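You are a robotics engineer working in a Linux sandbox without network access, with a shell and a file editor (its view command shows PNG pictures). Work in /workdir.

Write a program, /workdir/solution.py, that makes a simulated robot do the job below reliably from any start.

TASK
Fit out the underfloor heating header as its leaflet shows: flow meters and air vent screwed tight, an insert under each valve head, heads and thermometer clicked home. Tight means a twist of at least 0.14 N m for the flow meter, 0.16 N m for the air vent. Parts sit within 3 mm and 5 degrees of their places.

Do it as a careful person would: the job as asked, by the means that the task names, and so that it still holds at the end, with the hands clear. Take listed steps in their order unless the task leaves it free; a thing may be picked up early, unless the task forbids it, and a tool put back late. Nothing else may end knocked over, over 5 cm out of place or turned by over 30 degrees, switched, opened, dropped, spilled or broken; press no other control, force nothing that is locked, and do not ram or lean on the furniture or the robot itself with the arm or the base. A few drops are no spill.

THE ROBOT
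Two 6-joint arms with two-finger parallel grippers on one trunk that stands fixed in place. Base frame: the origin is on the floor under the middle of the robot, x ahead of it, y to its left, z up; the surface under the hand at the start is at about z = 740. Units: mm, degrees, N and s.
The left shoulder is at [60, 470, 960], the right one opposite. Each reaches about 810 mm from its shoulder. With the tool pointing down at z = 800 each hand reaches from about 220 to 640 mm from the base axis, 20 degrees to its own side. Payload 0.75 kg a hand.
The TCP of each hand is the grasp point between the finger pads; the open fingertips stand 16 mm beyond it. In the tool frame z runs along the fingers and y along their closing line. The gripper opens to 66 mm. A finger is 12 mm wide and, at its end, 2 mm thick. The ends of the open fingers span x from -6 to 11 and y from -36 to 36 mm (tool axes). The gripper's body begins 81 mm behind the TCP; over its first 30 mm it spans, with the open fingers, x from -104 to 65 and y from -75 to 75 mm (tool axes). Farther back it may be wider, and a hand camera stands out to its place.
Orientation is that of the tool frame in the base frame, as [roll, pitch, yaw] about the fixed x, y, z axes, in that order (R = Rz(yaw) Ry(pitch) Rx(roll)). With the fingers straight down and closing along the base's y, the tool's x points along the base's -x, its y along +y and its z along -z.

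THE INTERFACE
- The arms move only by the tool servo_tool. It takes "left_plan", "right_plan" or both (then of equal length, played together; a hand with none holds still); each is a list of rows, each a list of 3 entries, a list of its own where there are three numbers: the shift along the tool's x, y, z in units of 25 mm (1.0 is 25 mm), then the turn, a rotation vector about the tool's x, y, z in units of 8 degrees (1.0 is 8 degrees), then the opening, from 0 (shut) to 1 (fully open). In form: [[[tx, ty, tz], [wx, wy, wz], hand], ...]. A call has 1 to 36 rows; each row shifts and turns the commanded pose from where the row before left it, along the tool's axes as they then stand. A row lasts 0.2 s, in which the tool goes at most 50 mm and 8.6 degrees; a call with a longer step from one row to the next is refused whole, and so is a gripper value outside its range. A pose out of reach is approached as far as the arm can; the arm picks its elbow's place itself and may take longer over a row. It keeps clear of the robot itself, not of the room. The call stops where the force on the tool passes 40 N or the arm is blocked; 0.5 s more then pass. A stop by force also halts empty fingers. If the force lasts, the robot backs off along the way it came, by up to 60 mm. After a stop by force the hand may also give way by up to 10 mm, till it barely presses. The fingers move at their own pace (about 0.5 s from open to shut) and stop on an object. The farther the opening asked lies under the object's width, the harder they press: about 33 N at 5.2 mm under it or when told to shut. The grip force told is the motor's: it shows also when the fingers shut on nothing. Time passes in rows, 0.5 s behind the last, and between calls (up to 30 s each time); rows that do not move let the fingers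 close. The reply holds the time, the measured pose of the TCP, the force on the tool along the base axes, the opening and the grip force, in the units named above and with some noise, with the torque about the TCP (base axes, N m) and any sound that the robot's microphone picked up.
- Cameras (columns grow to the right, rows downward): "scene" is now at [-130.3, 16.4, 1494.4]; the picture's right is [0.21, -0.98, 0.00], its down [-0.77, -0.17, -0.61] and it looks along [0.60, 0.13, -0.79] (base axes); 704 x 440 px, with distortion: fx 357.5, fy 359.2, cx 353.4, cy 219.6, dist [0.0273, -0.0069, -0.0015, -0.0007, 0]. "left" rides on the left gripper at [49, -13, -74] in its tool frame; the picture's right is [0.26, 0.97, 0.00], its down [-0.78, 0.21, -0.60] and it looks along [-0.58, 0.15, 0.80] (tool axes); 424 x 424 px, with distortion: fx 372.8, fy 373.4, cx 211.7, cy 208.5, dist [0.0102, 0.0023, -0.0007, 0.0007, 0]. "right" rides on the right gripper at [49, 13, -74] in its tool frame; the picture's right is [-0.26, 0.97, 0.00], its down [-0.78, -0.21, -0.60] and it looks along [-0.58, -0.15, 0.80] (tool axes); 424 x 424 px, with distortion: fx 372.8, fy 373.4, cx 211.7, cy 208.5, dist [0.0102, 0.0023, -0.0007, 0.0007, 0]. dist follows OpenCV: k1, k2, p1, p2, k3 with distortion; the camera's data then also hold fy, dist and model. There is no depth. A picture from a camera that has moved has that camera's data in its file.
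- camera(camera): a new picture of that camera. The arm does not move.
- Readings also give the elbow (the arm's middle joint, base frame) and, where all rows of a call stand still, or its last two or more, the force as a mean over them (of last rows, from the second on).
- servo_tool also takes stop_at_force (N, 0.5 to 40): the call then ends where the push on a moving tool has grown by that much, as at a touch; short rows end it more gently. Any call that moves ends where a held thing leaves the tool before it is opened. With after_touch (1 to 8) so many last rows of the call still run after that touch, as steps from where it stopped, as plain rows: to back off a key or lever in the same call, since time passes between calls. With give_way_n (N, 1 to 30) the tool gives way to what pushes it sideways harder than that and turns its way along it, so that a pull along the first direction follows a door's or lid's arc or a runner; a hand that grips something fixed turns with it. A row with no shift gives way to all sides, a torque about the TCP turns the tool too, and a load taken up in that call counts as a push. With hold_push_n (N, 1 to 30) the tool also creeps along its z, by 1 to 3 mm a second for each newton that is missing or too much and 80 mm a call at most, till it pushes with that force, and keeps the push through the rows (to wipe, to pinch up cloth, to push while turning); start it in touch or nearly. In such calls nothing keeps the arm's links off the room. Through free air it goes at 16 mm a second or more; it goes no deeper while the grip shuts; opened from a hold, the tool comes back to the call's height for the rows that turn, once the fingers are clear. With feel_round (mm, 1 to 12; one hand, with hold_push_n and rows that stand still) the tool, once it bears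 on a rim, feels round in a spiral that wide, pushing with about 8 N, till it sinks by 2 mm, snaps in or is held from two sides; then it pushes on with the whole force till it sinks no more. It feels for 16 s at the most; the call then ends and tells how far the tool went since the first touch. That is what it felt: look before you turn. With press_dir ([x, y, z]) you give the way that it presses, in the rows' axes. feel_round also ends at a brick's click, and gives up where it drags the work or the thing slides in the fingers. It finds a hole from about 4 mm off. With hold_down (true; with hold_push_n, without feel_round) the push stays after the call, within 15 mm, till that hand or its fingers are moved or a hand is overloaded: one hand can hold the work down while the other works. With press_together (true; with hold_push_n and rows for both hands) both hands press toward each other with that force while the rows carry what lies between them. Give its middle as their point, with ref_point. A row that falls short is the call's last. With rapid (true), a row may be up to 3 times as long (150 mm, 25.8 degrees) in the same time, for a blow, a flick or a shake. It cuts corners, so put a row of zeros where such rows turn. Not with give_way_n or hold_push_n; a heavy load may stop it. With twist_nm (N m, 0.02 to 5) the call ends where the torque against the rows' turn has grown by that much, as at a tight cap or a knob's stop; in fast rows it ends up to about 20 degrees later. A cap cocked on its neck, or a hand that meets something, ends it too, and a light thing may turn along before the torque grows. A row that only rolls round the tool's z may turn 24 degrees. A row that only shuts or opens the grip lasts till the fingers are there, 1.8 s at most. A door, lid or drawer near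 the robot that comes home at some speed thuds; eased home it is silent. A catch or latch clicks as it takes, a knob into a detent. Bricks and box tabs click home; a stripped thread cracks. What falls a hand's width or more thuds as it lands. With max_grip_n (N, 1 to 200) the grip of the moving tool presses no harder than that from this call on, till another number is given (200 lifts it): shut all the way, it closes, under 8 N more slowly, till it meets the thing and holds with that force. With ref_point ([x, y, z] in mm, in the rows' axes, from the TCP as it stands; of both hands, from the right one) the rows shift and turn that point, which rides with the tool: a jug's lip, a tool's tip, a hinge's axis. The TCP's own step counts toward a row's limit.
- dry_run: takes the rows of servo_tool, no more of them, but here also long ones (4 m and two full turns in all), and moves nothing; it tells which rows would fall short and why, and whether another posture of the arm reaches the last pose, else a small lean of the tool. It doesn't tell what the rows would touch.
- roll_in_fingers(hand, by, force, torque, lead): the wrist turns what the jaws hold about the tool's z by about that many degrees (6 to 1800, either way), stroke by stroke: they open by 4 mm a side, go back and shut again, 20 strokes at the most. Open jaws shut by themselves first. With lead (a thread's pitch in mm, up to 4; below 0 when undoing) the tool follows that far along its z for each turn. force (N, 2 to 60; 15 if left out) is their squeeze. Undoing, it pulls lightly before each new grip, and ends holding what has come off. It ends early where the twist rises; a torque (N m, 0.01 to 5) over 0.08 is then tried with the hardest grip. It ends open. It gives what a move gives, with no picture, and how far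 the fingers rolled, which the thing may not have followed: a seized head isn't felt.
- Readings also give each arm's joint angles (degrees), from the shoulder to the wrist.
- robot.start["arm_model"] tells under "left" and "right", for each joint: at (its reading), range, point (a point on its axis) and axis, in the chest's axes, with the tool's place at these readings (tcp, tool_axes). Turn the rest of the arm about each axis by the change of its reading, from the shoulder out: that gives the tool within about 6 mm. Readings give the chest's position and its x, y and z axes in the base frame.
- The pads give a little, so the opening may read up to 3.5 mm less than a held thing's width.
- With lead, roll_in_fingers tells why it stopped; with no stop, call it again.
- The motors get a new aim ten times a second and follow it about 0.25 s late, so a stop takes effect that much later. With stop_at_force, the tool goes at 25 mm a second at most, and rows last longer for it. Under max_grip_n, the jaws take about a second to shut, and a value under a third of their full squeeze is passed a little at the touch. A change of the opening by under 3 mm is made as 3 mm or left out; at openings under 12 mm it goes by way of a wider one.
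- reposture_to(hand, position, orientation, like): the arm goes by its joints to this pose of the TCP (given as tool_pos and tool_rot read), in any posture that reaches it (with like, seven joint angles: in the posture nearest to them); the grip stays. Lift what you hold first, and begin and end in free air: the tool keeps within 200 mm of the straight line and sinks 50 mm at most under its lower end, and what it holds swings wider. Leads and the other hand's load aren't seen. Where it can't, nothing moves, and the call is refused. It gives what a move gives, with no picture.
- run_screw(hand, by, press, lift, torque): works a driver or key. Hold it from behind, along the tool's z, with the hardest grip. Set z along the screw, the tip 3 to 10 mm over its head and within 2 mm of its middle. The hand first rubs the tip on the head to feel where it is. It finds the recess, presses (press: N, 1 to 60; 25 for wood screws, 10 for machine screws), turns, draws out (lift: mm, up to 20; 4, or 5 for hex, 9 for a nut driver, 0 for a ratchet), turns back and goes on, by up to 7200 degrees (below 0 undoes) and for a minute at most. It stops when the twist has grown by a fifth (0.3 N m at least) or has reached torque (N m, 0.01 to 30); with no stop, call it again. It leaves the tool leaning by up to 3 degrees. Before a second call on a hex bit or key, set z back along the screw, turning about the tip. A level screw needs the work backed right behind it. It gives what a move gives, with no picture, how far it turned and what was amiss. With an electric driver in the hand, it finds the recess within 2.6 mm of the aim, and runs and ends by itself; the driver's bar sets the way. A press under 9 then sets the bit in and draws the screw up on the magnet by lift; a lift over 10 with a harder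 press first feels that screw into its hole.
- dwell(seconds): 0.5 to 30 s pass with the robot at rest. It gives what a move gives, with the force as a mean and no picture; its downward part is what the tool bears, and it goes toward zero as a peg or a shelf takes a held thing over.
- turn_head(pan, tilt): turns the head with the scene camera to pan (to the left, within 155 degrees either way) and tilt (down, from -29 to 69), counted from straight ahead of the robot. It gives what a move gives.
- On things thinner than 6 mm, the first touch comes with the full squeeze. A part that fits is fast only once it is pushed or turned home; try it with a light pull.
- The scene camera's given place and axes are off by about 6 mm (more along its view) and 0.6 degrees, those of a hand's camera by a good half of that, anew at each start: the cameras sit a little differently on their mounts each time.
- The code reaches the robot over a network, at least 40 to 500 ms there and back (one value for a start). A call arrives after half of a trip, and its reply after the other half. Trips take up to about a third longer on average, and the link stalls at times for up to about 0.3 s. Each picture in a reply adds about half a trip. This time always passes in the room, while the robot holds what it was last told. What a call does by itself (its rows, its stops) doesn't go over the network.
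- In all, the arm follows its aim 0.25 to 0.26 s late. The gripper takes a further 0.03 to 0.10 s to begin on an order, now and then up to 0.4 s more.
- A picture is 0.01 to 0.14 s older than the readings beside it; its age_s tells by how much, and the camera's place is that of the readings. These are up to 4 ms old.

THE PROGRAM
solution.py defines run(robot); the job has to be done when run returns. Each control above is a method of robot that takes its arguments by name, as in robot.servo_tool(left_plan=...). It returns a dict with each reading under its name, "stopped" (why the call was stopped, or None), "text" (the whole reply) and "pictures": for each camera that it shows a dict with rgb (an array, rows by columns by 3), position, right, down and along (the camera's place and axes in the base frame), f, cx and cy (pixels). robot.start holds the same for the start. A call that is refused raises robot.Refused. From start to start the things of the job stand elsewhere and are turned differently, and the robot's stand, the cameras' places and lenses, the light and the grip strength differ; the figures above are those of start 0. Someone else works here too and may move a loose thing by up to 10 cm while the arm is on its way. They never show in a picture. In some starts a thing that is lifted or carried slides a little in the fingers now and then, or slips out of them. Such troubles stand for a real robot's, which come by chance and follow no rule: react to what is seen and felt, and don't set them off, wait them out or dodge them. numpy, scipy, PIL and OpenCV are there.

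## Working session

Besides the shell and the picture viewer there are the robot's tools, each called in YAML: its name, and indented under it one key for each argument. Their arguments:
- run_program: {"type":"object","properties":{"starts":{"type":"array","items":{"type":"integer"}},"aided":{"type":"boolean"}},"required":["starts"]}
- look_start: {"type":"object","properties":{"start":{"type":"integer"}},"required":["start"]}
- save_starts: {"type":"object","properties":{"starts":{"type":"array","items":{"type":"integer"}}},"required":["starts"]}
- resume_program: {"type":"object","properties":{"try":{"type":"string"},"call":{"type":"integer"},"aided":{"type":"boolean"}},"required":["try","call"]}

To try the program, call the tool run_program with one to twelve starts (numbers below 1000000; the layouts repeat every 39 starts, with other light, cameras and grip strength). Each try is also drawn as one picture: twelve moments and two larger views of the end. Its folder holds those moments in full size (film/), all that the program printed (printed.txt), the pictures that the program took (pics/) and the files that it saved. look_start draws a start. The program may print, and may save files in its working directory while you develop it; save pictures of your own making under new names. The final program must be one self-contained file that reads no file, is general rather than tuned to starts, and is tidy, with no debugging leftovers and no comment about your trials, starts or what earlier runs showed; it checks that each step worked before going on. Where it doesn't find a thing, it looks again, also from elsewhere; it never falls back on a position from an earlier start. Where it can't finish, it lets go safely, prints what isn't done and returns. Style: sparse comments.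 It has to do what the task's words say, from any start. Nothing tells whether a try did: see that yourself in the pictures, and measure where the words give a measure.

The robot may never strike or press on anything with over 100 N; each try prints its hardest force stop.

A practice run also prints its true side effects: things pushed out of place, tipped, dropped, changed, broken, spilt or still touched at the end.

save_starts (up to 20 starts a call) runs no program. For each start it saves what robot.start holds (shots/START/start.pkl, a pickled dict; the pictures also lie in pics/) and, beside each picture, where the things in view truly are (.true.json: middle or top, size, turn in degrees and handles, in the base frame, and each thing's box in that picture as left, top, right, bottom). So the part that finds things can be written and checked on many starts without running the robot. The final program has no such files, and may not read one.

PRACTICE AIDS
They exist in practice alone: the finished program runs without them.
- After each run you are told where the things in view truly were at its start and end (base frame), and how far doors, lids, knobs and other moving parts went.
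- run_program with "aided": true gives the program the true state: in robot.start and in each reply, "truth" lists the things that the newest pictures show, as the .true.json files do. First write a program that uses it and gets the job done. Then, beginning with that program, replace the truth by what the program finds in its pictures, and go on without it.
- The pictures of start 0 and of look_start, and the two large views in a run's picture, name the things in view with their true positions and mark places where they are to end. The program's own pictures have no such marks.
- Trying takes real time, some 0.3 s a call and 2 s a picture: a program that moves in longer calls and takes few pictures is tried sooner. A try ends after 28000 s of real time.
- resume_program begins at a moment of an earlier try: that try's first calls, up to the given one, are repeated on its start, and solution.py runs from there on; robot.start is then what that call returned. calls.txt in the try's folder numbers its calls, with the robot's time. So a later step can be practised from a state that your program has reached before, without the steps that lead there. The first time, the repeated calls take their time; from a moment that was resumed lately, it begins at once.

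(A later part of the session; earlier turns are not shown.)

```bash
cd /workdir && ls && wc -l src/*.py && cat build.py && cat src/k_job.py
```

```text
build.py
pics
runs
shots
solution.py
src
start0
tmp
   181 src/a_geom.py
   166 src/b_solids.py
   122 src/c_things.py
   187 src/d_sight.py
   366 src/e_arm.py
   110 src/f_calib.py
   161 src/g_find.py
   229 src/h_plan.py
   168 src/i_site.py
   175 src/j_carry.py
   331 src/k_job.py
  2196 total
import glob,sys,re
def source(extra=()):
    s='\n\n'.join(open(f).read() for f in sorted(glob.glob('/workdir/src/*.py'))+list(extra))
    if not extra: s=re.sub(r'(?m)^ *(dbg|snap|dbg_set|dbg_point)\(.*\n','',s)
    return s
if __name__=='__main__':
    open('/workdir/solution.py','w').write(source(sys.argv[1:]))
# ---------------------------------------------------------------- the job

NECK = pose(None, [0, 0, 6])  # about here a part tilts in its port


class Job:
    def __init__(self, robot):
        self.site, self.carry, self.onward = Site(robot), None, None
        self.done, self.clicked, self.presses = set(), set(), collections.Counter()

    @property
    def faults(self):
        return Trouble, self.site.robot.Refused, ValueError, IndexError

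    def prepare(self):
        self.site.find_header()
        self.site.calibrate()
        self.site.search()

    def order(self, kind):
        """The ports in an order in which no fitted part stands in the way of the next."""
        site, grips = self.site, grips_of(kind)
        arm = site.arms[kind not in (METER, INSERT)]
        ports = list(range(len(kind.places)))[::-arm.side]
        G, bodies = grips.G[grips.fit][::5], site.obstacles()
        first = next((i for i in ports if seat_costs(arm, kind, site.seat(kind, i), G, bodies).min() < 3), ports[-1])
        return sorted(ports, key=lambda i: abs(i - first))

    def choose(self, kind):
        """Brings a hand before the part that is best to take, and makes sure of where that lies."""
        site, searches, looked = self.site, 0, None
        for _ in range(12):
            pick, direct = plan_pick([p for p in site.loose if p.kind is kind], self.onward, site.obstacles)
            if pick is None:
                if searches == 2:
                    break
                searches += 1
                site.search()
                continue
            dbg(' pick', pick.arm.name, pick.part.middle, 'slant', pick.slant, 'cost', pick.cost, pick.onward, 'open', pick.opening - pick.width, direct, pick.ready)
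            arm, part = pick.arm, pick.part
            if pick.ready and looked in part.views:
                return pick
            site.go(arm, arm.solve(pick.T @ BACK))
            arm.hand(OPEN)
            looked = arm.look()
            site.update([looked])
            if part not in site.loose:
                site.search(part.middle)
            elif looked not in part.views:
                part.tries += 1
        raise Trouble("no %s is found that can be taken" % kind.name)

    def fetch(self, kind, index):
        """Ends with a part in a grip that suits the port."""
        site, seat = self.site, self.site.seat(kind, index)
        self.onward = {arm: onward_costs(arm, kind, seat, site.obstacles()) for arm in site.arms}
        least = min(cost.min() for cost in self.onward.values())
        for _ in range(8):
            pick = self.choose(kind)
            if not approach(site, pick):
                pick.part.tries += 1
                continue
            self.carry = Carry(site, pick)
            site.loose.remove(pick.part)
            self.carry.lift()
            cost = self.carry.seat_turn(seat)[1]
            dbg('  seat cost', cost, least)
            if pick.width == kind.grips[0][1] and cost < least + 4 + pick.part.moves:
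                return
            self.lay_down()
        raise Trouble("no good grip on the %s" % kind.name)

    def lay_down(self):
        carry = self.carry
        carry.lay_down(self.onward)
        self.carry = None
        self.site.loose.append(carry.part)
        self.site.update([carry.arm.look()])

    def measure(self, view, key):
        """Finds a part in its port. Returns how far it stands above its place, and its seat as this view shows it."""
        site, (kind, index) = self.site, key
        part = site.fitted[key]
        header = Body(HEADER, site.header_in(view, kind.places[index], []))
        others = [header] + [b for b in site.bodies(part) if b is not site.header]
        seat = header.T @ inv(site.header.T) @ site.seat(kind, index)
        upright = pose(swing_to(part.axis, EZ) @ part.T[:3, :3], seat[:3, 3])
        leans = turn(grid(*[span(7 * (kind is INSERT), 7)] * 2, [0]))
        poses = shifted((upright @ NECK @ pose(leans) @ inv(NECK))[:, None], grid([0], [0], np.arange(-3, 20, 0.5)))
        seen = Part(kind, shifted(upright, 3 * EZ))
        acquire(view, seen, poses.reshape(-1, 4, 4), others, 2.0, 6, spread=(0.7, 0.7, 3, 4, 4, 0.01))
        near = shifted(upright, (seen.foot[2] - seat[2, 3]) * EZ)
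        agreement = fit(seen, [view], others, (0.5, 0.5, 3, 10, 10, 0.01), ((3, 1.5), (3, 1)), near @ NECK, near)[0]
        if kind is THERMOMETER:
            read_dial(seen, [Evidence(view, others)], others)
        snap('measure', [view], [seen, header], others[1:])
        dbg('   stands', agreement, seen.foot - seat[:3, 3], 'tilt', angle(seen.axis, seat[:3, 2]), 'spin', bearing((inv(seat) @ seen.T)[:3, 0]))
        if agreement < 0.3:
            raise Trouble("the %s is not seen in its port" % kind.name)
        part.T = rigid(site.header.T @ inv(header.T) @ seen.T)
        return seen.foot[2] - seat[2, 3], seat

    def misfit(self, key):
        """A fitted part's height over its place, its tilt and its turn, as last seen."""
        T = inv(self.site.seat(*key)) @ self.site.fitted[key].T
        return T[2, 3], angle(T[:3, 2], EZ), bearing(T[:3, 0]) * (key[0] is THERMOMETER)

    def stand_by(self, key):
        """Brings an open hand before a part that is to be turned. Returns the arm, its grip and the ends of its swing."""
        site, kind = self.site, key[0]
        arm, G, ends = plan_strokes(site.arms, Part(kind, site.seat(*key)), site.obstacles(site.fitted[key]))
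        dbg('  strokes', arm.name, ends[0] - ends[1], 'slant', angle(G[:3, 2], -EZ), G[2, 3])
        site.go(arm, arm.solve(spun(pose(None, site.fitted[key].foot), ends[0]) @ G @ BACK))
        arm.hand(kind.grips[0][1] + 10, 25)
        return arm, G, ends

    def stroke(self, arm, ends, G, force, push=0.0):
        """Grips at one end of a swing, goes to the other and opens again. Returns the turn and the twist felt last."""
        for _ in range(3):
            arm.swing(ends[0], G)
            if norm(arm.error(ends[0] @ G)[:3]) < 4:
                break
            arm.move(ends[0] @ G, 2)
        opening, before = arm.opening, arm.T
        arm.hand(0, force)
        if arm.width < opening - 16:
            arm.hand(opening)
            raise Trouble("the fingers have shut on nothing")
        done = arm.swing(ends[1], G, free=False, push=push)
        turned, torque = -turn_of(arm.T[:3, :3] @ before[:3, :3].T)[2], arm.torque(ends[1][:3, 3])
        dbg('    stroke', arm.width, turned, torque, arm.reply[arm.name + '_ft_force'], (before[:3,3] - (ends[0] @ G)[:3,3]), arm.error(ends[1] @ G)[:3])
        if push and done:
            arm.relax()
        arm.hand(opening, force)
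        return turned, torque

    def screw(self, key):
        """Turns a part clockwise, stroke by stroke, until it is down and the fingers slip on it."""
        arm, G, spins = self.stand_by(key)
        heights, twists = [], []
        for _ in range(14):
            height, seat = self.measure(arm.look(), key)
            heights.append(height)
            stalled = len(heights) > 1 and heights[-2] - height < 0.25
            if stalled and height < 0.8:
                rise = twists[-1] - min(twists)
                dbg('  rise', rise, twists)
                if rise > 0.16 or len(heights) > 2 and heights[-3] - height < 0.25:
                    arm.move(arm.T @ BACK)
                    return
            ends = spun(pose(None, seat[:3, 3] + np.clip(height - 0.6, 0, 9) * EZ), spins)
            if len(heights) == 1:
                arm.move(ends[0] @ G, 4)
            strokes = []
            while sum(turned for turned, _ in strokes) < 225:
                if len(strokes) > 4 + 400 / np.ptp(spins):
                    raise Trouble("the hand does not get round the %s" % key[0].name)
                strokes.append(self.stroke(arm, ends, G, 30 if stalled else 25, 6 * (stalled and height > 1)))
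            twists.append(np.mean([torque for _, torque in strokes]))
            arm.swing(ends[0], G)
        raise Trouble("the %s does not screw down" % key[0].name)

    def align(self, key):
        """Turns the thermometer in its pocket until the triangle is at the front."""
        arm, G, (start, end) = self.stand_by(key)
        for k in range(10 + int(180 / (start - end))):
            height, seat = self.measure(arm.look(), key)
            spin = np.clip(self.misfit(key)[2], end - start, start - end)
            if abs(spin) < 1.5:
                break
            first = (start + end + spin) / 2
            ends = spun(pose(None, seat[:3, 3] + height * EZ), np.array([first, first - spin]))
            if k == 0:
                arm.move(spun(ends[0], start - first) @ G, 4)
            self.stroke(arm, ends, G, 12)
        arm.move(arm.T @ BACK)

    def press(self, key):
        """Presses a part home with the fingertips on its top."""
        site, (kind, index) = self.site, key
        part, tried = site.fitted[key], []
        for most in (27.5, 30, 32.5):
            arm, T, V = plan_press(site.arms, kind, site.seat(kind, index), site.obstacles(part), tried)
            dbg('  press', arm.name, 'slant', angle(T[:3, 2], -EZ))
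            tried.append(T[:3, 2])
            site.go(arm, arm.solve(V))
            arm.hand(OPEN)
            height, seat = self.measure(arm.look(), key)
            T = seat @ inv(site.seat(kind, index)) @ T
            lean = (part.axis - site.header.T[:3, 2]) * (kind.face[0] - NECK[2, 3]) * [1, 1, 0]
            arm.move(shifted(V, max(T[2, 3] - V[2, 3] + height + 30, 0) * EZ))
            arm.hand(kind.face[1], 20)
            arm.move(shifted(T, lean + (height + 20) * EZ), 5)
            arm.move(shifted(T, lean + (height + 7) * EZ), 3)
            press = Press(arm, T, FINGERTIP)
            press.touch(height, lean)
            down = press.sink(1.5 if kind is INSERT or key in self.clicked else -3, most)
            if kind is INSERT or self.presses[key]:
                press.rock()
            if down or kind is INSERT:
                press.settle()
            if press.clicked:
                self.clicked.add(key)
            self.presses[key] += 1
            arm.relax()
            arm.move(shifted(arm.T, 18 * EZ), 3)
            arm.hand(OPEN)
            arm.move(arm.T @ pose(None, [0, 0, -15]))
            arm.move(V)
            self.measure(arm.look(), key)
            if self.home(key):
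                return
        raise Trouble("the %s does not go home" % kind.name)

    def home(self, key):
        """Whether a pushed part sits well; the more it has been pressed, the less is to be gained by pressing again."""
        (height, tilt, _), presses = self.misfit(key), min(self.presses[key], 5)
        if key in self.clicked:
            return height < 1.2 + 0.3 * presses and tilt < 2 + 0.5 * presses
        return height < 0.7 + 0.15 * presses and tilt < 2 + 0.5 * presses and presses > (key[0] is not INSERT)

    def fit(self, key):
        site, (kind, index) = self.site, key
        if key not in site.fitted:
            self.fetch(kind, index)
            dbg_point(self, 'held')
            carry = self.carry
            if carry.fit(index):
                self.clicked.add(key)
            carry.release()
            site.fitted[key], self.carry = carry.part, None
            self.measure(carry.arm.look(), key)
            dbg_point(self, 'placed')
        if kind.thread:
            return self.screw(key)
        if abs(self.misfit(key)[2]) > 2:
            self.align(key)
        if not self.home(key):
            self.press(key)
        if abs(self.misfit(key)[2]) > 3:
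            raise Trouble("the %s is turned out of true" % kind.name)

    def in_port(self, key):
        """Looks into a port, from a second side if need be, whether the part is there."""
        site, seat = self.site, self.site.seat(*key)
        site.fitted[key] = Part(key[0], seat)
        for _ in range(2):
            for view in site.survey(apply(seat, (key[0].length + 6) * EZ[None]), site.arms, 1, (150, 210)):
                with contextlib.suppress(Trouble):
                    return self.measure(view, key)
        del site.fitted[key]

    def free_hands(self):
        """Lays down what is held and draws the hands clear. Returns where a part may have been lost."""
        carry = self.carry
        if carry:
            carry.arm.relax()
            if carry.holds() and carry.arm.opening == 0:
                carry.arm.move(shifted(carry.arm.T, 30 * EZ))
                self.lay_down()
                return []
        self.carry, places = None, [carry.arm.T[:3, 3], carry.part.middle] if carry else []
        for arm in self.site.arms:
            arm.back_off(self.site.obstacles())
        return places

    def recover(self, key):
        """Finds out where a part is after a step has failed."""
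        site, port = self.site, self.site.seat(*key)[:3, 3]
        places = self.free_hands() or [port] * (key in site.fitted)
        if not places or norm(places[0][:2] - port[:2]) < 70 and self.in_port(key):
            return
        known = site.count(key[0])
        for near in places + [None]:
            if site.count(key[0]) <= known:
                site.search(near)

    def attempt(self, key):
        for tries in range(5):
            try:
                dbg('==', key[0].name, key[1])
                dbg_point(self, 'begin')
                if tries or self.carry:
                    self.recover(key)
                self.fit(key)
                return self.done.add(key)
            except self.faults as trouble:
                print("%s %d: %s" % (key[0].name, key[1] + 1, trouble))
                dbg('TROUBLE', trouble, '' if isinstance(trouble, Trouble) else traceback.format_exc())
        with contextlib.suppress(*self.faults):
            self.recover(key)

    def work(self):
        for kind in KINDS * 2:
            for index in self.order(kind) if any(k is kind for k, _ in self.undone()) else ():
                if (kind, index) not in self.done and (kind is not HEAD or (INSERT, index) in self.done):
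                    self.attempt((kind, index))

    def undone(self):
        return [(kind, i) for kind in KINDS for i in range(len(kind.places)) if (kind, i) not in self.done]

    def finish(self):
        for step in (self.free_hands, self.let_go, self.site.park):
            with contextlib.suppress(*self.faults):
                step()
        for kind, index in self.undone():
            print("Not done: %s %d" % (kind.name, index + 1))
        if not self.undone():
            print("The header is fitted out.")

    def let_go(self):
        """Lowers a part that could not be laid down neatly, until it bears on something."""
        if self.carry:
            arm = self.carry.arm
            with contextlib.suppress(*self.faults):
                spot = min(self.site.clear_spots(), key=lambda s: norm(s - arm.T[:3, 3]))
                arm.move(shifted(arm.T, (spot - arm.T[:3, 3]) * [1, 1, 0]))
                arm.move(shifted(arm.T, (spot[2] + 8 - apply(arm.T, self.carry.load())[:, 2].min()) * EZ), 4)
            Press(arm, arm.T, np.zeros(3)).sink(-100, 2.5)
            self.carry.release()


def run(robot):
    job = Job(robot)
    try:
        job.prepare()
        job.work()
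    except job.faults as trouble:
        print("Stopped:", trouble)
    job.finish()
```

```bash
cd /workdir && cat src/e_arm.py && cat tmp/dev.py tmp/main.py
```

```text
# ---------------------------------------------------------------- the arms

OPEN = 66.0
BACK = pose(None, [0, 0, -45])
PER_ROW = np.array([3.0, 2.5, 3.0, 5.0, 4.0, 6.0])
REVERSAL = np.array([0.03, 0.08, 0.06, 0.2, 0.1, 0.2])
FLIP_COST = np.array([0.4, 2.0, 0.7, 0.3, 0.5, 0.1])
STIFFNESS = np.array([2.0, 4.4, 5.1, 0.9, 1.6, 0.21])  # N m for each degree that a joint lags


def lattice(corners, step):
    """Points on the faces of a six-sided block; its corners are given in the order of itertools.product."""
    c = np.reshape(corners, (2, 2, 2, 3)).astype(float)
    counts = [int(np.ceil(norm(np.diff(c, axis=k), axis=-1).max() / step)) + 1 for k in range(3)]
    f = grid(*(np.linspace(0, 1, n) for n in counts))
    f = f[np.isin(f, (0, 1)).any(1)]
    w = np.stack([1 - f, f], -1)
    return np.einsum("ni,nj,nk,ijkc->nc", w[:, 0], w[:, 1], w[:, 2], c)


@functools.lru_cache(None)
def hull(opening, side):
    """Points on the hand, and the room that each of them needs."""
    def block(xs, ys, zs, step=20):
        return lattice(list(itertools.product(xs, ys, zs)), step)

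    def prism(corners, ys, step):
        return lattice([(x, y, z) for x, z in corners for y in ys], step)

    tip = lattice(fingers(opening, -14)[0].corners, 6.5)
    root = fingers(opening)[0].corners[4:]
    finger = np.vstack([lattice(np.vstack([fingers(opening, -20)[0].corners[4:], root]), 13),
                        block((-27, 27), opening / 2 + np.array([4, 27]), (-62, -42), 18)])
    body = np.vstack([block((-28, 24), (-75, 75), (-100, -70), 26), block((-38, 38), (-36, 36), (-235, -130), 36),
                      prism([(46, -76), (56, -68), (53, -89), (63, -79)], -15 * side + np.array([-11, 11]), 12),
                      prism([(-58, -117), (-98, -99), (-67, -138), (-109, -119)], (-23, 23), 23)])
    parts = [(tip, 0.0), (tip * [1, -1, 1], 0.0), (finger, 2.0), (finger * [1, -1, 1], 2.0), (body, 4.0)]
    return np.vstack([p for p, _ in parts]), np.concatenate([np.full(len(p), m) for p, m in parts])


class Slack:
    """Learns how far friction and weight leave each joint behind its command, for either way of moving.

    The last term is the drift of the command since it was last known."""

    def __init__(self):
        self.x = np.array([[0, 0, 0.13, 0, 0], [0, -1.6, 0.5, 0.75, 0], [-0.3, 0, 0.1, 0.3, 0],
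                           [0, -0.3, 0.2, 0, 0], [0.05, -0.45, 0.22, 0, 0], [0, 0, 0.15, 0, 0]])
        self.P = np.tile(np.diag(np.square([0.1, 0.2, 0.08, 0.15, 0.1])), (6, 1, 1))

    @staticmethod
    def terms(load, way):
        return np.stack([np.ones_like(load), load, way, way * np.abs(load), np.ones_like(load)], -1)

    def lag(self, load, way):
        return np.sum(self.terms(load, way) * self.x, -1)

    def doubt(self, amount):
        self.P[:, 4, 4] += np.square(amount)

    def reset(self, amount):
        self.x[:, 4] = self.P[:, 4] = self.P[:, :, 4] = 0
        self.doubt(amount)

    def learn(self, load, way, lag, noise):
        a = self.terms(load, way)
        Pa = np.einsum("jkl,jl->jk", self.P, a)
        miss = lag - self.lag(load, way)
        spread = np.maximum(np.sum(a * Pa, 1), np.square(miss / 2))
        Pa[:, 4] += spread - np.sum(a * Pa, 1)
        self.P[:, 4, 4] += spread - np.einsum("jk,jkl,jl->j", a, self.P, a)
        gain = Pa / (spread + noise ** 2)[:, None]
        self.x += gain * miss[:, None]
        self.P -= gain[:, :, None] * Pa[:, None]


class Arm:
    """Poses and joint angles are the true ones: the readings plus the calibrated offsets."""

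    def __init__(self, robot, name):
        self.robot, self.name, self.side = robot, name, 1 if name == "left" else -1
        self.chain = Chain(robot.start["arm_model"][name], robot.start["chest position"])
        self.offset, self.slack, self.way, self.lead = np.zeros(6), Slack(), np.zeros(6), np.zeros(6)
        self.take(robot.start)
        self.command, self.synced, self.goal = self.read, False, self.q
        self.given_mount = self.mount = inv(self.read) @ camera_pose(robot.start["pictures"][name])
        self.first_view = View(robot.start["pictures"][name], self.mount)
        self.opening, self.force, self.heard = OPEN, 200, ""

    def take(self, reply):
        self.reply, self.overloaded = reply, "force" in str(reply.get("stopped"))
        turned = Rotation.from_euler("xyz", reply[self.name + "_tool_rot"], degrees=True).as_matrix()
        self.read = pose(turned, reply[self.name + "_tool_pos"])
        self.width = reply[self.name + "_grip_width"]
        rough = np.array(reply[self.name + "_joint angles"])[JOINTS]
        fine = self.chain.inverse(self.read)
        self.angles = fine if np.all(np.abs(fine - rough) < 2) else rough

    @property
    def q(self):
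        return self.angles + self.offset

    @property
    def T(self):
        return self.chain.forward(self.q)

    def solve(self, T):
        return self.chain.inverse(T)

    def ease(self, q):
        """Degrees to the nearest joint limit, stretched elbow or straight wrist."""
        q = q - self.offset
        low, high = np.maximum(self.chain.limits[:, 0] + 4, [-110, -60, 24, -170, 12, -170]), self.chain.limits[:, 1] - 5
        return np.nan_to_num(np.minimum(q - low, high - q).min(-1), nan=-99.0)

    def look(self):
        picture = self.robot.camera(camera=self.name)["pictures"][self.name]
        angles = self.chain.inverse(camera_pose(picture) @ inv(self.given_mount))
        if 0.03 < np.abs(angles - self.angles).max() < 5:
            self.angles = angles
        T = self.T
        view = View(picture, T @ self.mount, [Body(fingers(self.width, -62, 0.5), T)])
        dbg_set(view, call=self.robot.n, name=self.name)
        return view

    def send(self, aims, **options):
        """Plays commanded poses, one a row. Returns whether they were all played."""
        rows, last = [], self.command
        for aim in aims:
            x = twist_of(inv(last) @ aim)
            n = int(max(norm(x[:3]) / 48, norm(x[3:]) / 8.4)) + 1
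            for T in blend(last, aim, np.arange(1, n + 1) / n):
                x, last = twist_of(inv(last) @ T), T
                rows.append([(x[:3] / 25).tolist(), (x[3:] / 8).tolist(), self.opening / OPEN])
        for k in range(0, len(rows), 36):
            self.take(self.robot.servo_tool(**{self.name + "_plan": rows[k:k + 36]}, max_grip_n=self.force, **options))
            self.heard += str(self.reply.get("heard"))
            if self.reply["stopped"] or "out of reach" in self.reply["text"]:
                self.slack.reset(0.3)
                self.command, self.way, self.goal, self.lead = self.at_rest(), np.zeros(6), self.q, np.zeros(6)
                self.synced = False
                return False
        self.command = last
        return True

    def at_rest(self):
        """The command under which the arm stays where it is and pushes on nothing."""
        return self.chain.forward(self.angles + self.slack.lag(self.chain.load(self.q), np.zeros(6)))

    def sync(self):
        """Makes the command known again; in free air only."""
        if not self.synced or np.abs(self.slack.x[:, 4] * [2, 1, 1, 0.4, 1, 0.4]).max() > 0.6:
            self.slack.reset(0.1)
            T = self.at_rest()
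            rot = Rotation.from_matrix(T[:3, :3]).as_euler("xyz", degrees=True)
            with contextlib.suppress(self.robot.Refused):
                self.take(self.robot.reposture_to(hand=self.name, position=T[:3, 3].tolist(), orientation=rot.tolist(),
                                                  like=self.reply[self.name + "_joint angles"]))
                self.command, self.synced, self.way = T, True, np.zeros(6)

    def play(self, Q, free=True, push=0.0, rest=0, **options):
        """Follows joint angles, one set a row, with the command led by the joints' slack.

        In touch (not `free`) the path goes on from the last one's end, wherever the hand has got to,
        and the command may lead further, so as to push down with `push` newtons."""
        Q, before = np.vstack([self.q if free else self.goal, Q]), self.angles
        ways, way, turned = [], self.way, Q[0]
        for q in Q[1:]:
            moves = (np.abs(q - turned) > REVERSAL) | ((q - turned) * way > 0)
            way, turned = np.where(moves, np.sign(q - turned), way), np.where(moves, q, turned)
            ways.append(way)
        ways = np.array(ways[:1] + ways)
        lead = -push * np.degrees(self.chain.jacobian(Q[-1])[2]) / 1000 / STIFFNESS
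        aims = Q - self.offset + self.slack.lag(self.chain.load(Q), ways) + np.linspace(self.lead, lead, len(Q))
        moved = np.abs(np.diff(Q, axis=0)).sum(0)
        if free and self.synced:
            aims = np.where(moved < 0.01, np.nan_to_num(self.chain.inverse(self.command) - aims[-1]) + aims, aims)
        aims = np.vstack([aims[int(np.array_equal(ways[0], self.way)):]] + [aims[-1]] * rest)
        done = self.send(self.chain.forward(aims), **options)
        if done:
            self.goal, self.way, self.lead = Q[-1], way, lead
            if free:
                self.slack.doubt(0.1 + 0.015 * np.sqrt(moved.max()))
                slid = (moved > 0.01) & (((self.angles - before) * way > 0.05) | (moved > 1) | ((Q[-1] - self.q) * way > 0.05))
                self.slack.learn(self.chain.load(self.q), way, aims[-1] - self.angles, np.where(slid, 0.05, 99.0))
        return done

    def relax(self):
        """Takes back any push, so that the hand stays where it is when it lets go."""
        self.goal, self.way, self.lead = self.q, np.zeros(6), np.zeros(6)
        self.send(blend(self.command, self.at_rest(), [0.5, 1]))

    def torque(self, point):
        """The twist on the hand about the upright through a point."""
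        force, torque = (np.array(self.reply[self.name + key]) for key in ("_ft_force", "_wrist_torque"))
        return (torque + np.cross(self.T[:3, 3] - point, force) / 1000)[2]

    def paced(self, Q, pace=1.0, least=1):
        """Rows along a path of joint angles, slow enough for friction to stay under the force limit."""
        steps = np.abs(np.diff(Q, axis=0)) / PER_ROW
        steps[:, 2] *= np.clip(45 / (Q[1:, 2] - 20), 1, 3)
        time = np.r_[0, np.cumsum(np.maximum(steps.max(1) / pace, least / len(steps)))]
        rows = np.linspace(0, time[-1], int(time[-1] + 0.99) + 1)[1:]
        return np.stack([np.interp(rows, time, q) for q in Q.T], -1)

    def follow(self, path, least=1, free=True, **options):
        """Goes through the poses that `path` gives from where the hand is; in free air it tries again after a stop."""
        for pace in (1.0, 0.5, 0.3):
            Q = self.solve(path(self.T if free else self.chain.forward(self.goal), np.linspace(0, 1, 41)))
            if self.ease(Q[1:]).min() < -9 or np.isnan(Q).any():
                raise Trouble("a move leaves the arm's reach")
            done = self.play(self.paced(Q, 1.3 * pace, least), free, **options)
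            if done or not free or not self.overloaded:
                return done
        raise Trouble("the arm is stopped")

    def move(self, T, step=6.0, free=True, rows=1, **options):
        """Goes straight to a pose, `step` mm a row."""
        x = twist_of(inv(self.T if free else self.chain.forward(self.goal)) @ T)
        least = int(max(norm(x[:3]), 3 * norm(x[3:])) / step) + rows
        return self.follow(lambda start, shares: blend(start, T, shares), least, free, **options)

    def swing(self, T, by, **options):
        """Goes round the upright through a pose's origin; `by` is the tool's pose in that frame."""
        def path(start, shares):
            spin = bearing((inv(T) @ start @ inv(by))[:3, 0])
            return spun(T, spin * (1 - shares)) @ blend(inv(spun(T, spin)) @ start, by, np.minimum(4 * shares, 1))
        return self.follow(path, 3, rest=1, **options)

    def error(self, T):
        return np.r_[T[:3, 3] - self.T[:3, 3], turn_of(T[:3, :3] @ self.T[:3, :3].T)]

    def nudge(self, T, point, weight):
        """A small correction of a point of the tool, in which as few joints as possible reverse."""
        arm, e, J = self.T[:3, :3] @ point, self.error(T), self.chain.jacobian(self.q)
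        e[:3] += np.cross(np.radians(e[3:]), arm)
        J[:3] += np.cross(np.radians(J[3:].T), arm).T
        A, b, way = np.vstack([J * weight[:, None], 0.15 * np.eye(6)]), np.r_[e * weight, np.zeros(6)], np.where(self.way < 0, -1, 1)
        options = []
        for flips in [(), *itertools.combinations((0, 2, 3, 4, 5), 1), *itertools.combinations((0, 2, 3, 4, 5), 2)]:
            sign = np.where(np.isin(range(6), flips), -way, way)
            step, miss = nnls(A * sign, b)
            options.append((miss ** 2 + sum(FLIP_COST[j] ** 2 for j in flips), tuple(step * sign)))
        return self.play([self.q + min(options)[1]])

    def home(self):
        return self.solve(pose(np.diag([-1.0, 1, -1]), [300, 400 * self.side, 1020]))

    def hand(self, opening, force=200):
        self.opening, self.force = float(np.clip(opening, 0, OPEN)), force
        self.send([self.command])

    def room(self, T, bodies, opening=None, load=None, cap=30.0):
        """The least room round the hand, and round points that it carries, at each pose."""
        points, need = hull(round(self.width if opening is None else opening), self.side)
        if load is not None:
            points, need = np.vstack([points, load]), np.r_[need, np.zeros(len(load))]
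        poses = T.reshape(-1, 4, 4)
        chunks = np.array_split(poses, len(poses) // 300 + 1)
        return np.concatenate([(gaps(apply(c, points), bodies, cap + 7) - need).min(-1) for c in chunks]).reshape(T.shape[:-2])

    def back_off(self, bodies):
        """Lets go and draws the hand out from between things."""
        if self.room(self.T, bodies) < 20:
            self.relax()
            self.hand(max(self.width + 6, self.opening), 20)
            with contextlib.suppress(Trouble):
                self.move(self.T @ BACK, 4)

    def route(self, q, bodies, load, pace):
        """A way by the joints, with the shoulder raised as far as obstacles ask."""
        lift, best = np.array([0, 1.0, 0, 0, 0, 0]), None
        ends = self.room(self.chain.forward(np.array([self.q, q])), bodies, load=load)
        for a, b in sorted(itertools.product((0, 5, 11, 20, 32), repeat=2), key=sum):
            stops = [self.q, self.q - a * lift, q - b * lift, q]
            legs = [np.linspace(u, v, 12) for u, v in zip(stops, stops[1:]) if norm(u - v) > 1e-6]
            Q = np.vstack([self.paced(leg, pace) for leg in legs] or [q[None]])
            T = self.chain.forward(Q)
            way = np.cumsum(norm(np.diff(T[:, :3, 3], axis=0, prepend=self.T[None, :3, 3]), axis=1))
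            need = np.minimum(25, np.minimum(ends[0] - 2 + way / 6, ends[1] - 2 + (way[-1] - way) / 6))
            spare = (self.room(T, bodies, load=load) - need).min()
            if best is None or spare > best[0]:
                best = spare, Q
            if spare >= 0:
                break
        if best[0] < -20:
            raise Trouble("no free way for the arm")
        return best[1]

    def travel(self, q, bodies, load=None, pace=1.0):
        for slower in (1.0, 0.5):
            self.sync()
            if self.play(self.route(q, bodies, load, pace * slower), rest=1):
                return
            if not self.overloaded:
                break
        raise Trouble("the arm was stopped on its way")


class Press:
    """Sinks a point of the tool along the upright through its place at pose T, and keeps it from drifting aside."""

    def __init__(self, arm, T, point):
        self.arm, self.T, self.point = arm, T, point
        self.bias, self.low, self.force = np.zeros(6), np.inf, 0.0
        arm.heard = ""

    @property
    def off(self):
        return apply(self.arm.T, self.point) - apply(self.T, self.point)

    @property
    def clicked(self):
        return "snap" in self.arm.heard or "click" in self.arm.heard

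    @property
    def aim(self):
        R = turn(self.bias[3:]) @ self.T[:3, :3]
        return pose(R, apply(self.T, self.point) + self.bias[:3] + self.low * EZ - R @ self.point)

    def step(self, gain=0.5):
        """Returns whether the push may go on."""
        error = np.r_[-self.off[:2], 0, self.arm.error(self.T)[3:]]
        gain /= 1 + self.force / 20
        self.bias = np.clip(self.bias + gain * np.sign(error) * np.maximum(np.abs(error) - 0.5, 0), -5, 5)
        self.low = min(self.low, self.off[2] - 2.5)
        done = self.arm.move(self.aim, 1.5, False, 2, push=self.force, rest=1)
        felt = self.arm.reply[self.arm.name + "_ft_force"]
        dbg('     F', self.force, 'off', self.off, 'bias', self.bias[:3], felt, self.arm.width)
        return done and felt[2] < 33

    def touch(self, height, lean):
        """Comes down on a top that stands so high and leans so far aside, and from then on aims to set it upright."""
        self.T = shifted(self.T, lean)
        self.sink(height - 2, 0)
        self.sink(height + 2.5, 5)
        self.T = shifted(self.T, np.r_[self.off[:2], 0] - lean)
        self.force = 7.5
        self.step(0)

    def rock(self, reach=3.5):
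        """Circles under the push, so that what is cocked can settle."""
        self.force, self.bias[:2] = min(self.force, 22.5), self.bias[:2] / 2
        circle = np.r_[0.5, np.ones(15), 0.6, 0.3, 0][:, None] * reach * heading(40.0 * np.arange(19))
        Q = self.arm.solve(shifted(self.aim, circle))
        if np.isfinite(Q).all():
            self.arm.play(Q, False, self.force, 1)
        dbg('     rocked', self.off, self.arm.reply[self.arm.name + "_ft_force"])

    def sink(self, height, most):
        """Pushes harder whenever it stalls, up to `most` newtons. Returns whether it clicked or got down so far."""
        for _ in range(45):
            before = self.off[2]
            if before < height or self.clicked or self.force > most or not self.step():
                break
            if before - self.off[2] < 0.6:
                self.force += 2.5
        return self.off[2] < height or self.clicked

    def settle(self):
        """Pushes a little harder, until it sinks no more."""
        for k in range(5):
            before = self.off[2]
            self.force += 2.5
            if not self.step() or k and before - self.off[2] < 0.2:
                break
import pickle,time,os,traceback,json
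np.set_printoptions(suppress=True,linewidth=220,precision=2)
DEV={}
class Tap:
    """dev: logs all calls"""
    def __init__(s,robot,n=0): s._r=robot; s.start=robot.start; s.Refused=robot.Refused; s.log=[]; s.n=n; s.t=0; s.truth=None
    def __getattr__(s,k):
        f=getattr(s._r,k)
        def g(**a):
            r=f(**a); s.n+=1; s.t=r.get('t',s.t); s.truth=r.get('truth',s.truth)
            s.log.append((s.n,k,a,{x:y for x,y in r.items() if x!='pictures'}))
            if k!='camera':
                extra=[l for l in r['text'].split('\n') if l.strip() and not l.startswith(('t:','left_','right_','left joints','right joints','chest','head pan','truth','stops so far'))]
                if extra: dbg('!!',' | '.join(extra)[:300])
            if s.n>DEV.get('most',3500): raise SystemExit
            return r
        return g
def fmt(x):
    if isinstance(x,(float,np.floating)): return '%.2f'%x
    if isinstance(x,(np.ndarray,list)) and np.ndim(x)==1 and len(x) and not isinstance(x[0],str): return '['+' '.join('%.1f'%v for v in x)+']'
    return str(x)
def dbg(*a):
    if 'log' in DEV: print('%d'%DEV['robot'].n,*map(fmt,a),file=DEV['log'],flush=True)
def dbg_set(o,**k): o.__dict__.update(k)
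def named():
    d={k:globals()[k] for k in('HEADER','LEAFLET','BENCH','NEIGHBOURS','STAND')}
    for i,k in enumerate(KINDS): d['k%d'%i]=k; d['p%d'%i]=k.pieces
    for i,k in enumerate(BLOCKS): d['b%d'%i]=k
    return d
def dump(obj,f,light=False):
    ids={id(v):k for k,v in named().items()}
    class P(pickle.Pickler):
        def persistent_id(s,o):
            if isinstance(o,Tap): return 'robot'
            if isinstance(o,type) and globals().get(o.__name__) is o and o.__module__==Arm.__module__: return 'c:'+o.__name__
            if isinstance(o,np.ndarray) and o.ndim==3 and o.dtype==np.float32 and o.shape[0]>400: return 'none'
            return ids.get(id(o))
    P(f).dump(obj)
def undump(f,robot=None):
    d=named()
    class U(pickle.Unpickler):
        def persistent_load(s,k): return robot if k=='robot' else None if k=='none' else globals()[k[2:]] if k[:2]=='c:' else d[k]
    return U(f).load()
def snap(tag,views,bodies,others=()):
    if 'snaps' in DEV: dump((DEV['robot'].n,tag,views,bodies,others),DEV['snaps']); DEV['snaps'].flush()
def dbg_point(job,tag):
    if "fetch" in job.__dict__: return
    r=DEV['robot']; os.makedirs('state',exist_ok=True); dump(job,open('state/%d.pkl'%r.n,'wb')); dbg('@',tag,'t',r.t,'cpu',time.process_time())
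def dev_run(robot,body):
    resumed='arm_model' not in robot.start or robot.start.get('t',0)>0
    cfg=json.load(open('/workdir/tmp/resume.json')) if resumed else {}
    robot=Tap(robot,cfg.get('call',0)); DEV.update(cfg=cfg,robot=robot,log=open('log.txt','w'),snaps=open('snaps.pkl','wb'))
    try:
        body(undump(open('/workdir/runs/%s/state/%d.pkl'%(cfg['try'],cfg['call']),'rb'),robot) if resumed else Job(robot),resumed)
    except SystemExit: pass
    except Exception:
        dbg(traceback.format_exc()); print(traceback.format_exc()[-600:])
    finally:
        dbg('END t',robot.t,'cpu',time.process_time()); pickle.dump(robot.log,open('log.pkl','wb'))
def run(robot):
    def body(job,resumed):
        if not resumed: job.prepare()
        job.__dict__.setdefault('presses',collections.Counter())
        if job.carry:
            fetch=job.fetch
            def once(kind,index): job.fetch=fetch; del job.__dict__['fetch']; job.carry=held
            held,job.carry=job.carry,None; job.fetch=once
        if resumed and DEV['cfg'].get('parts'):
            left=[DEV['cfg']['parts']]; attempt=Job.attempt
            def counted(self,key):
                attempt(self,key); left[0]-=1
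                if not left[0]: raise SystemExit
            Job.attempt=counted
        job.work()
        job.finish()
    dev_run(robot,body)
```

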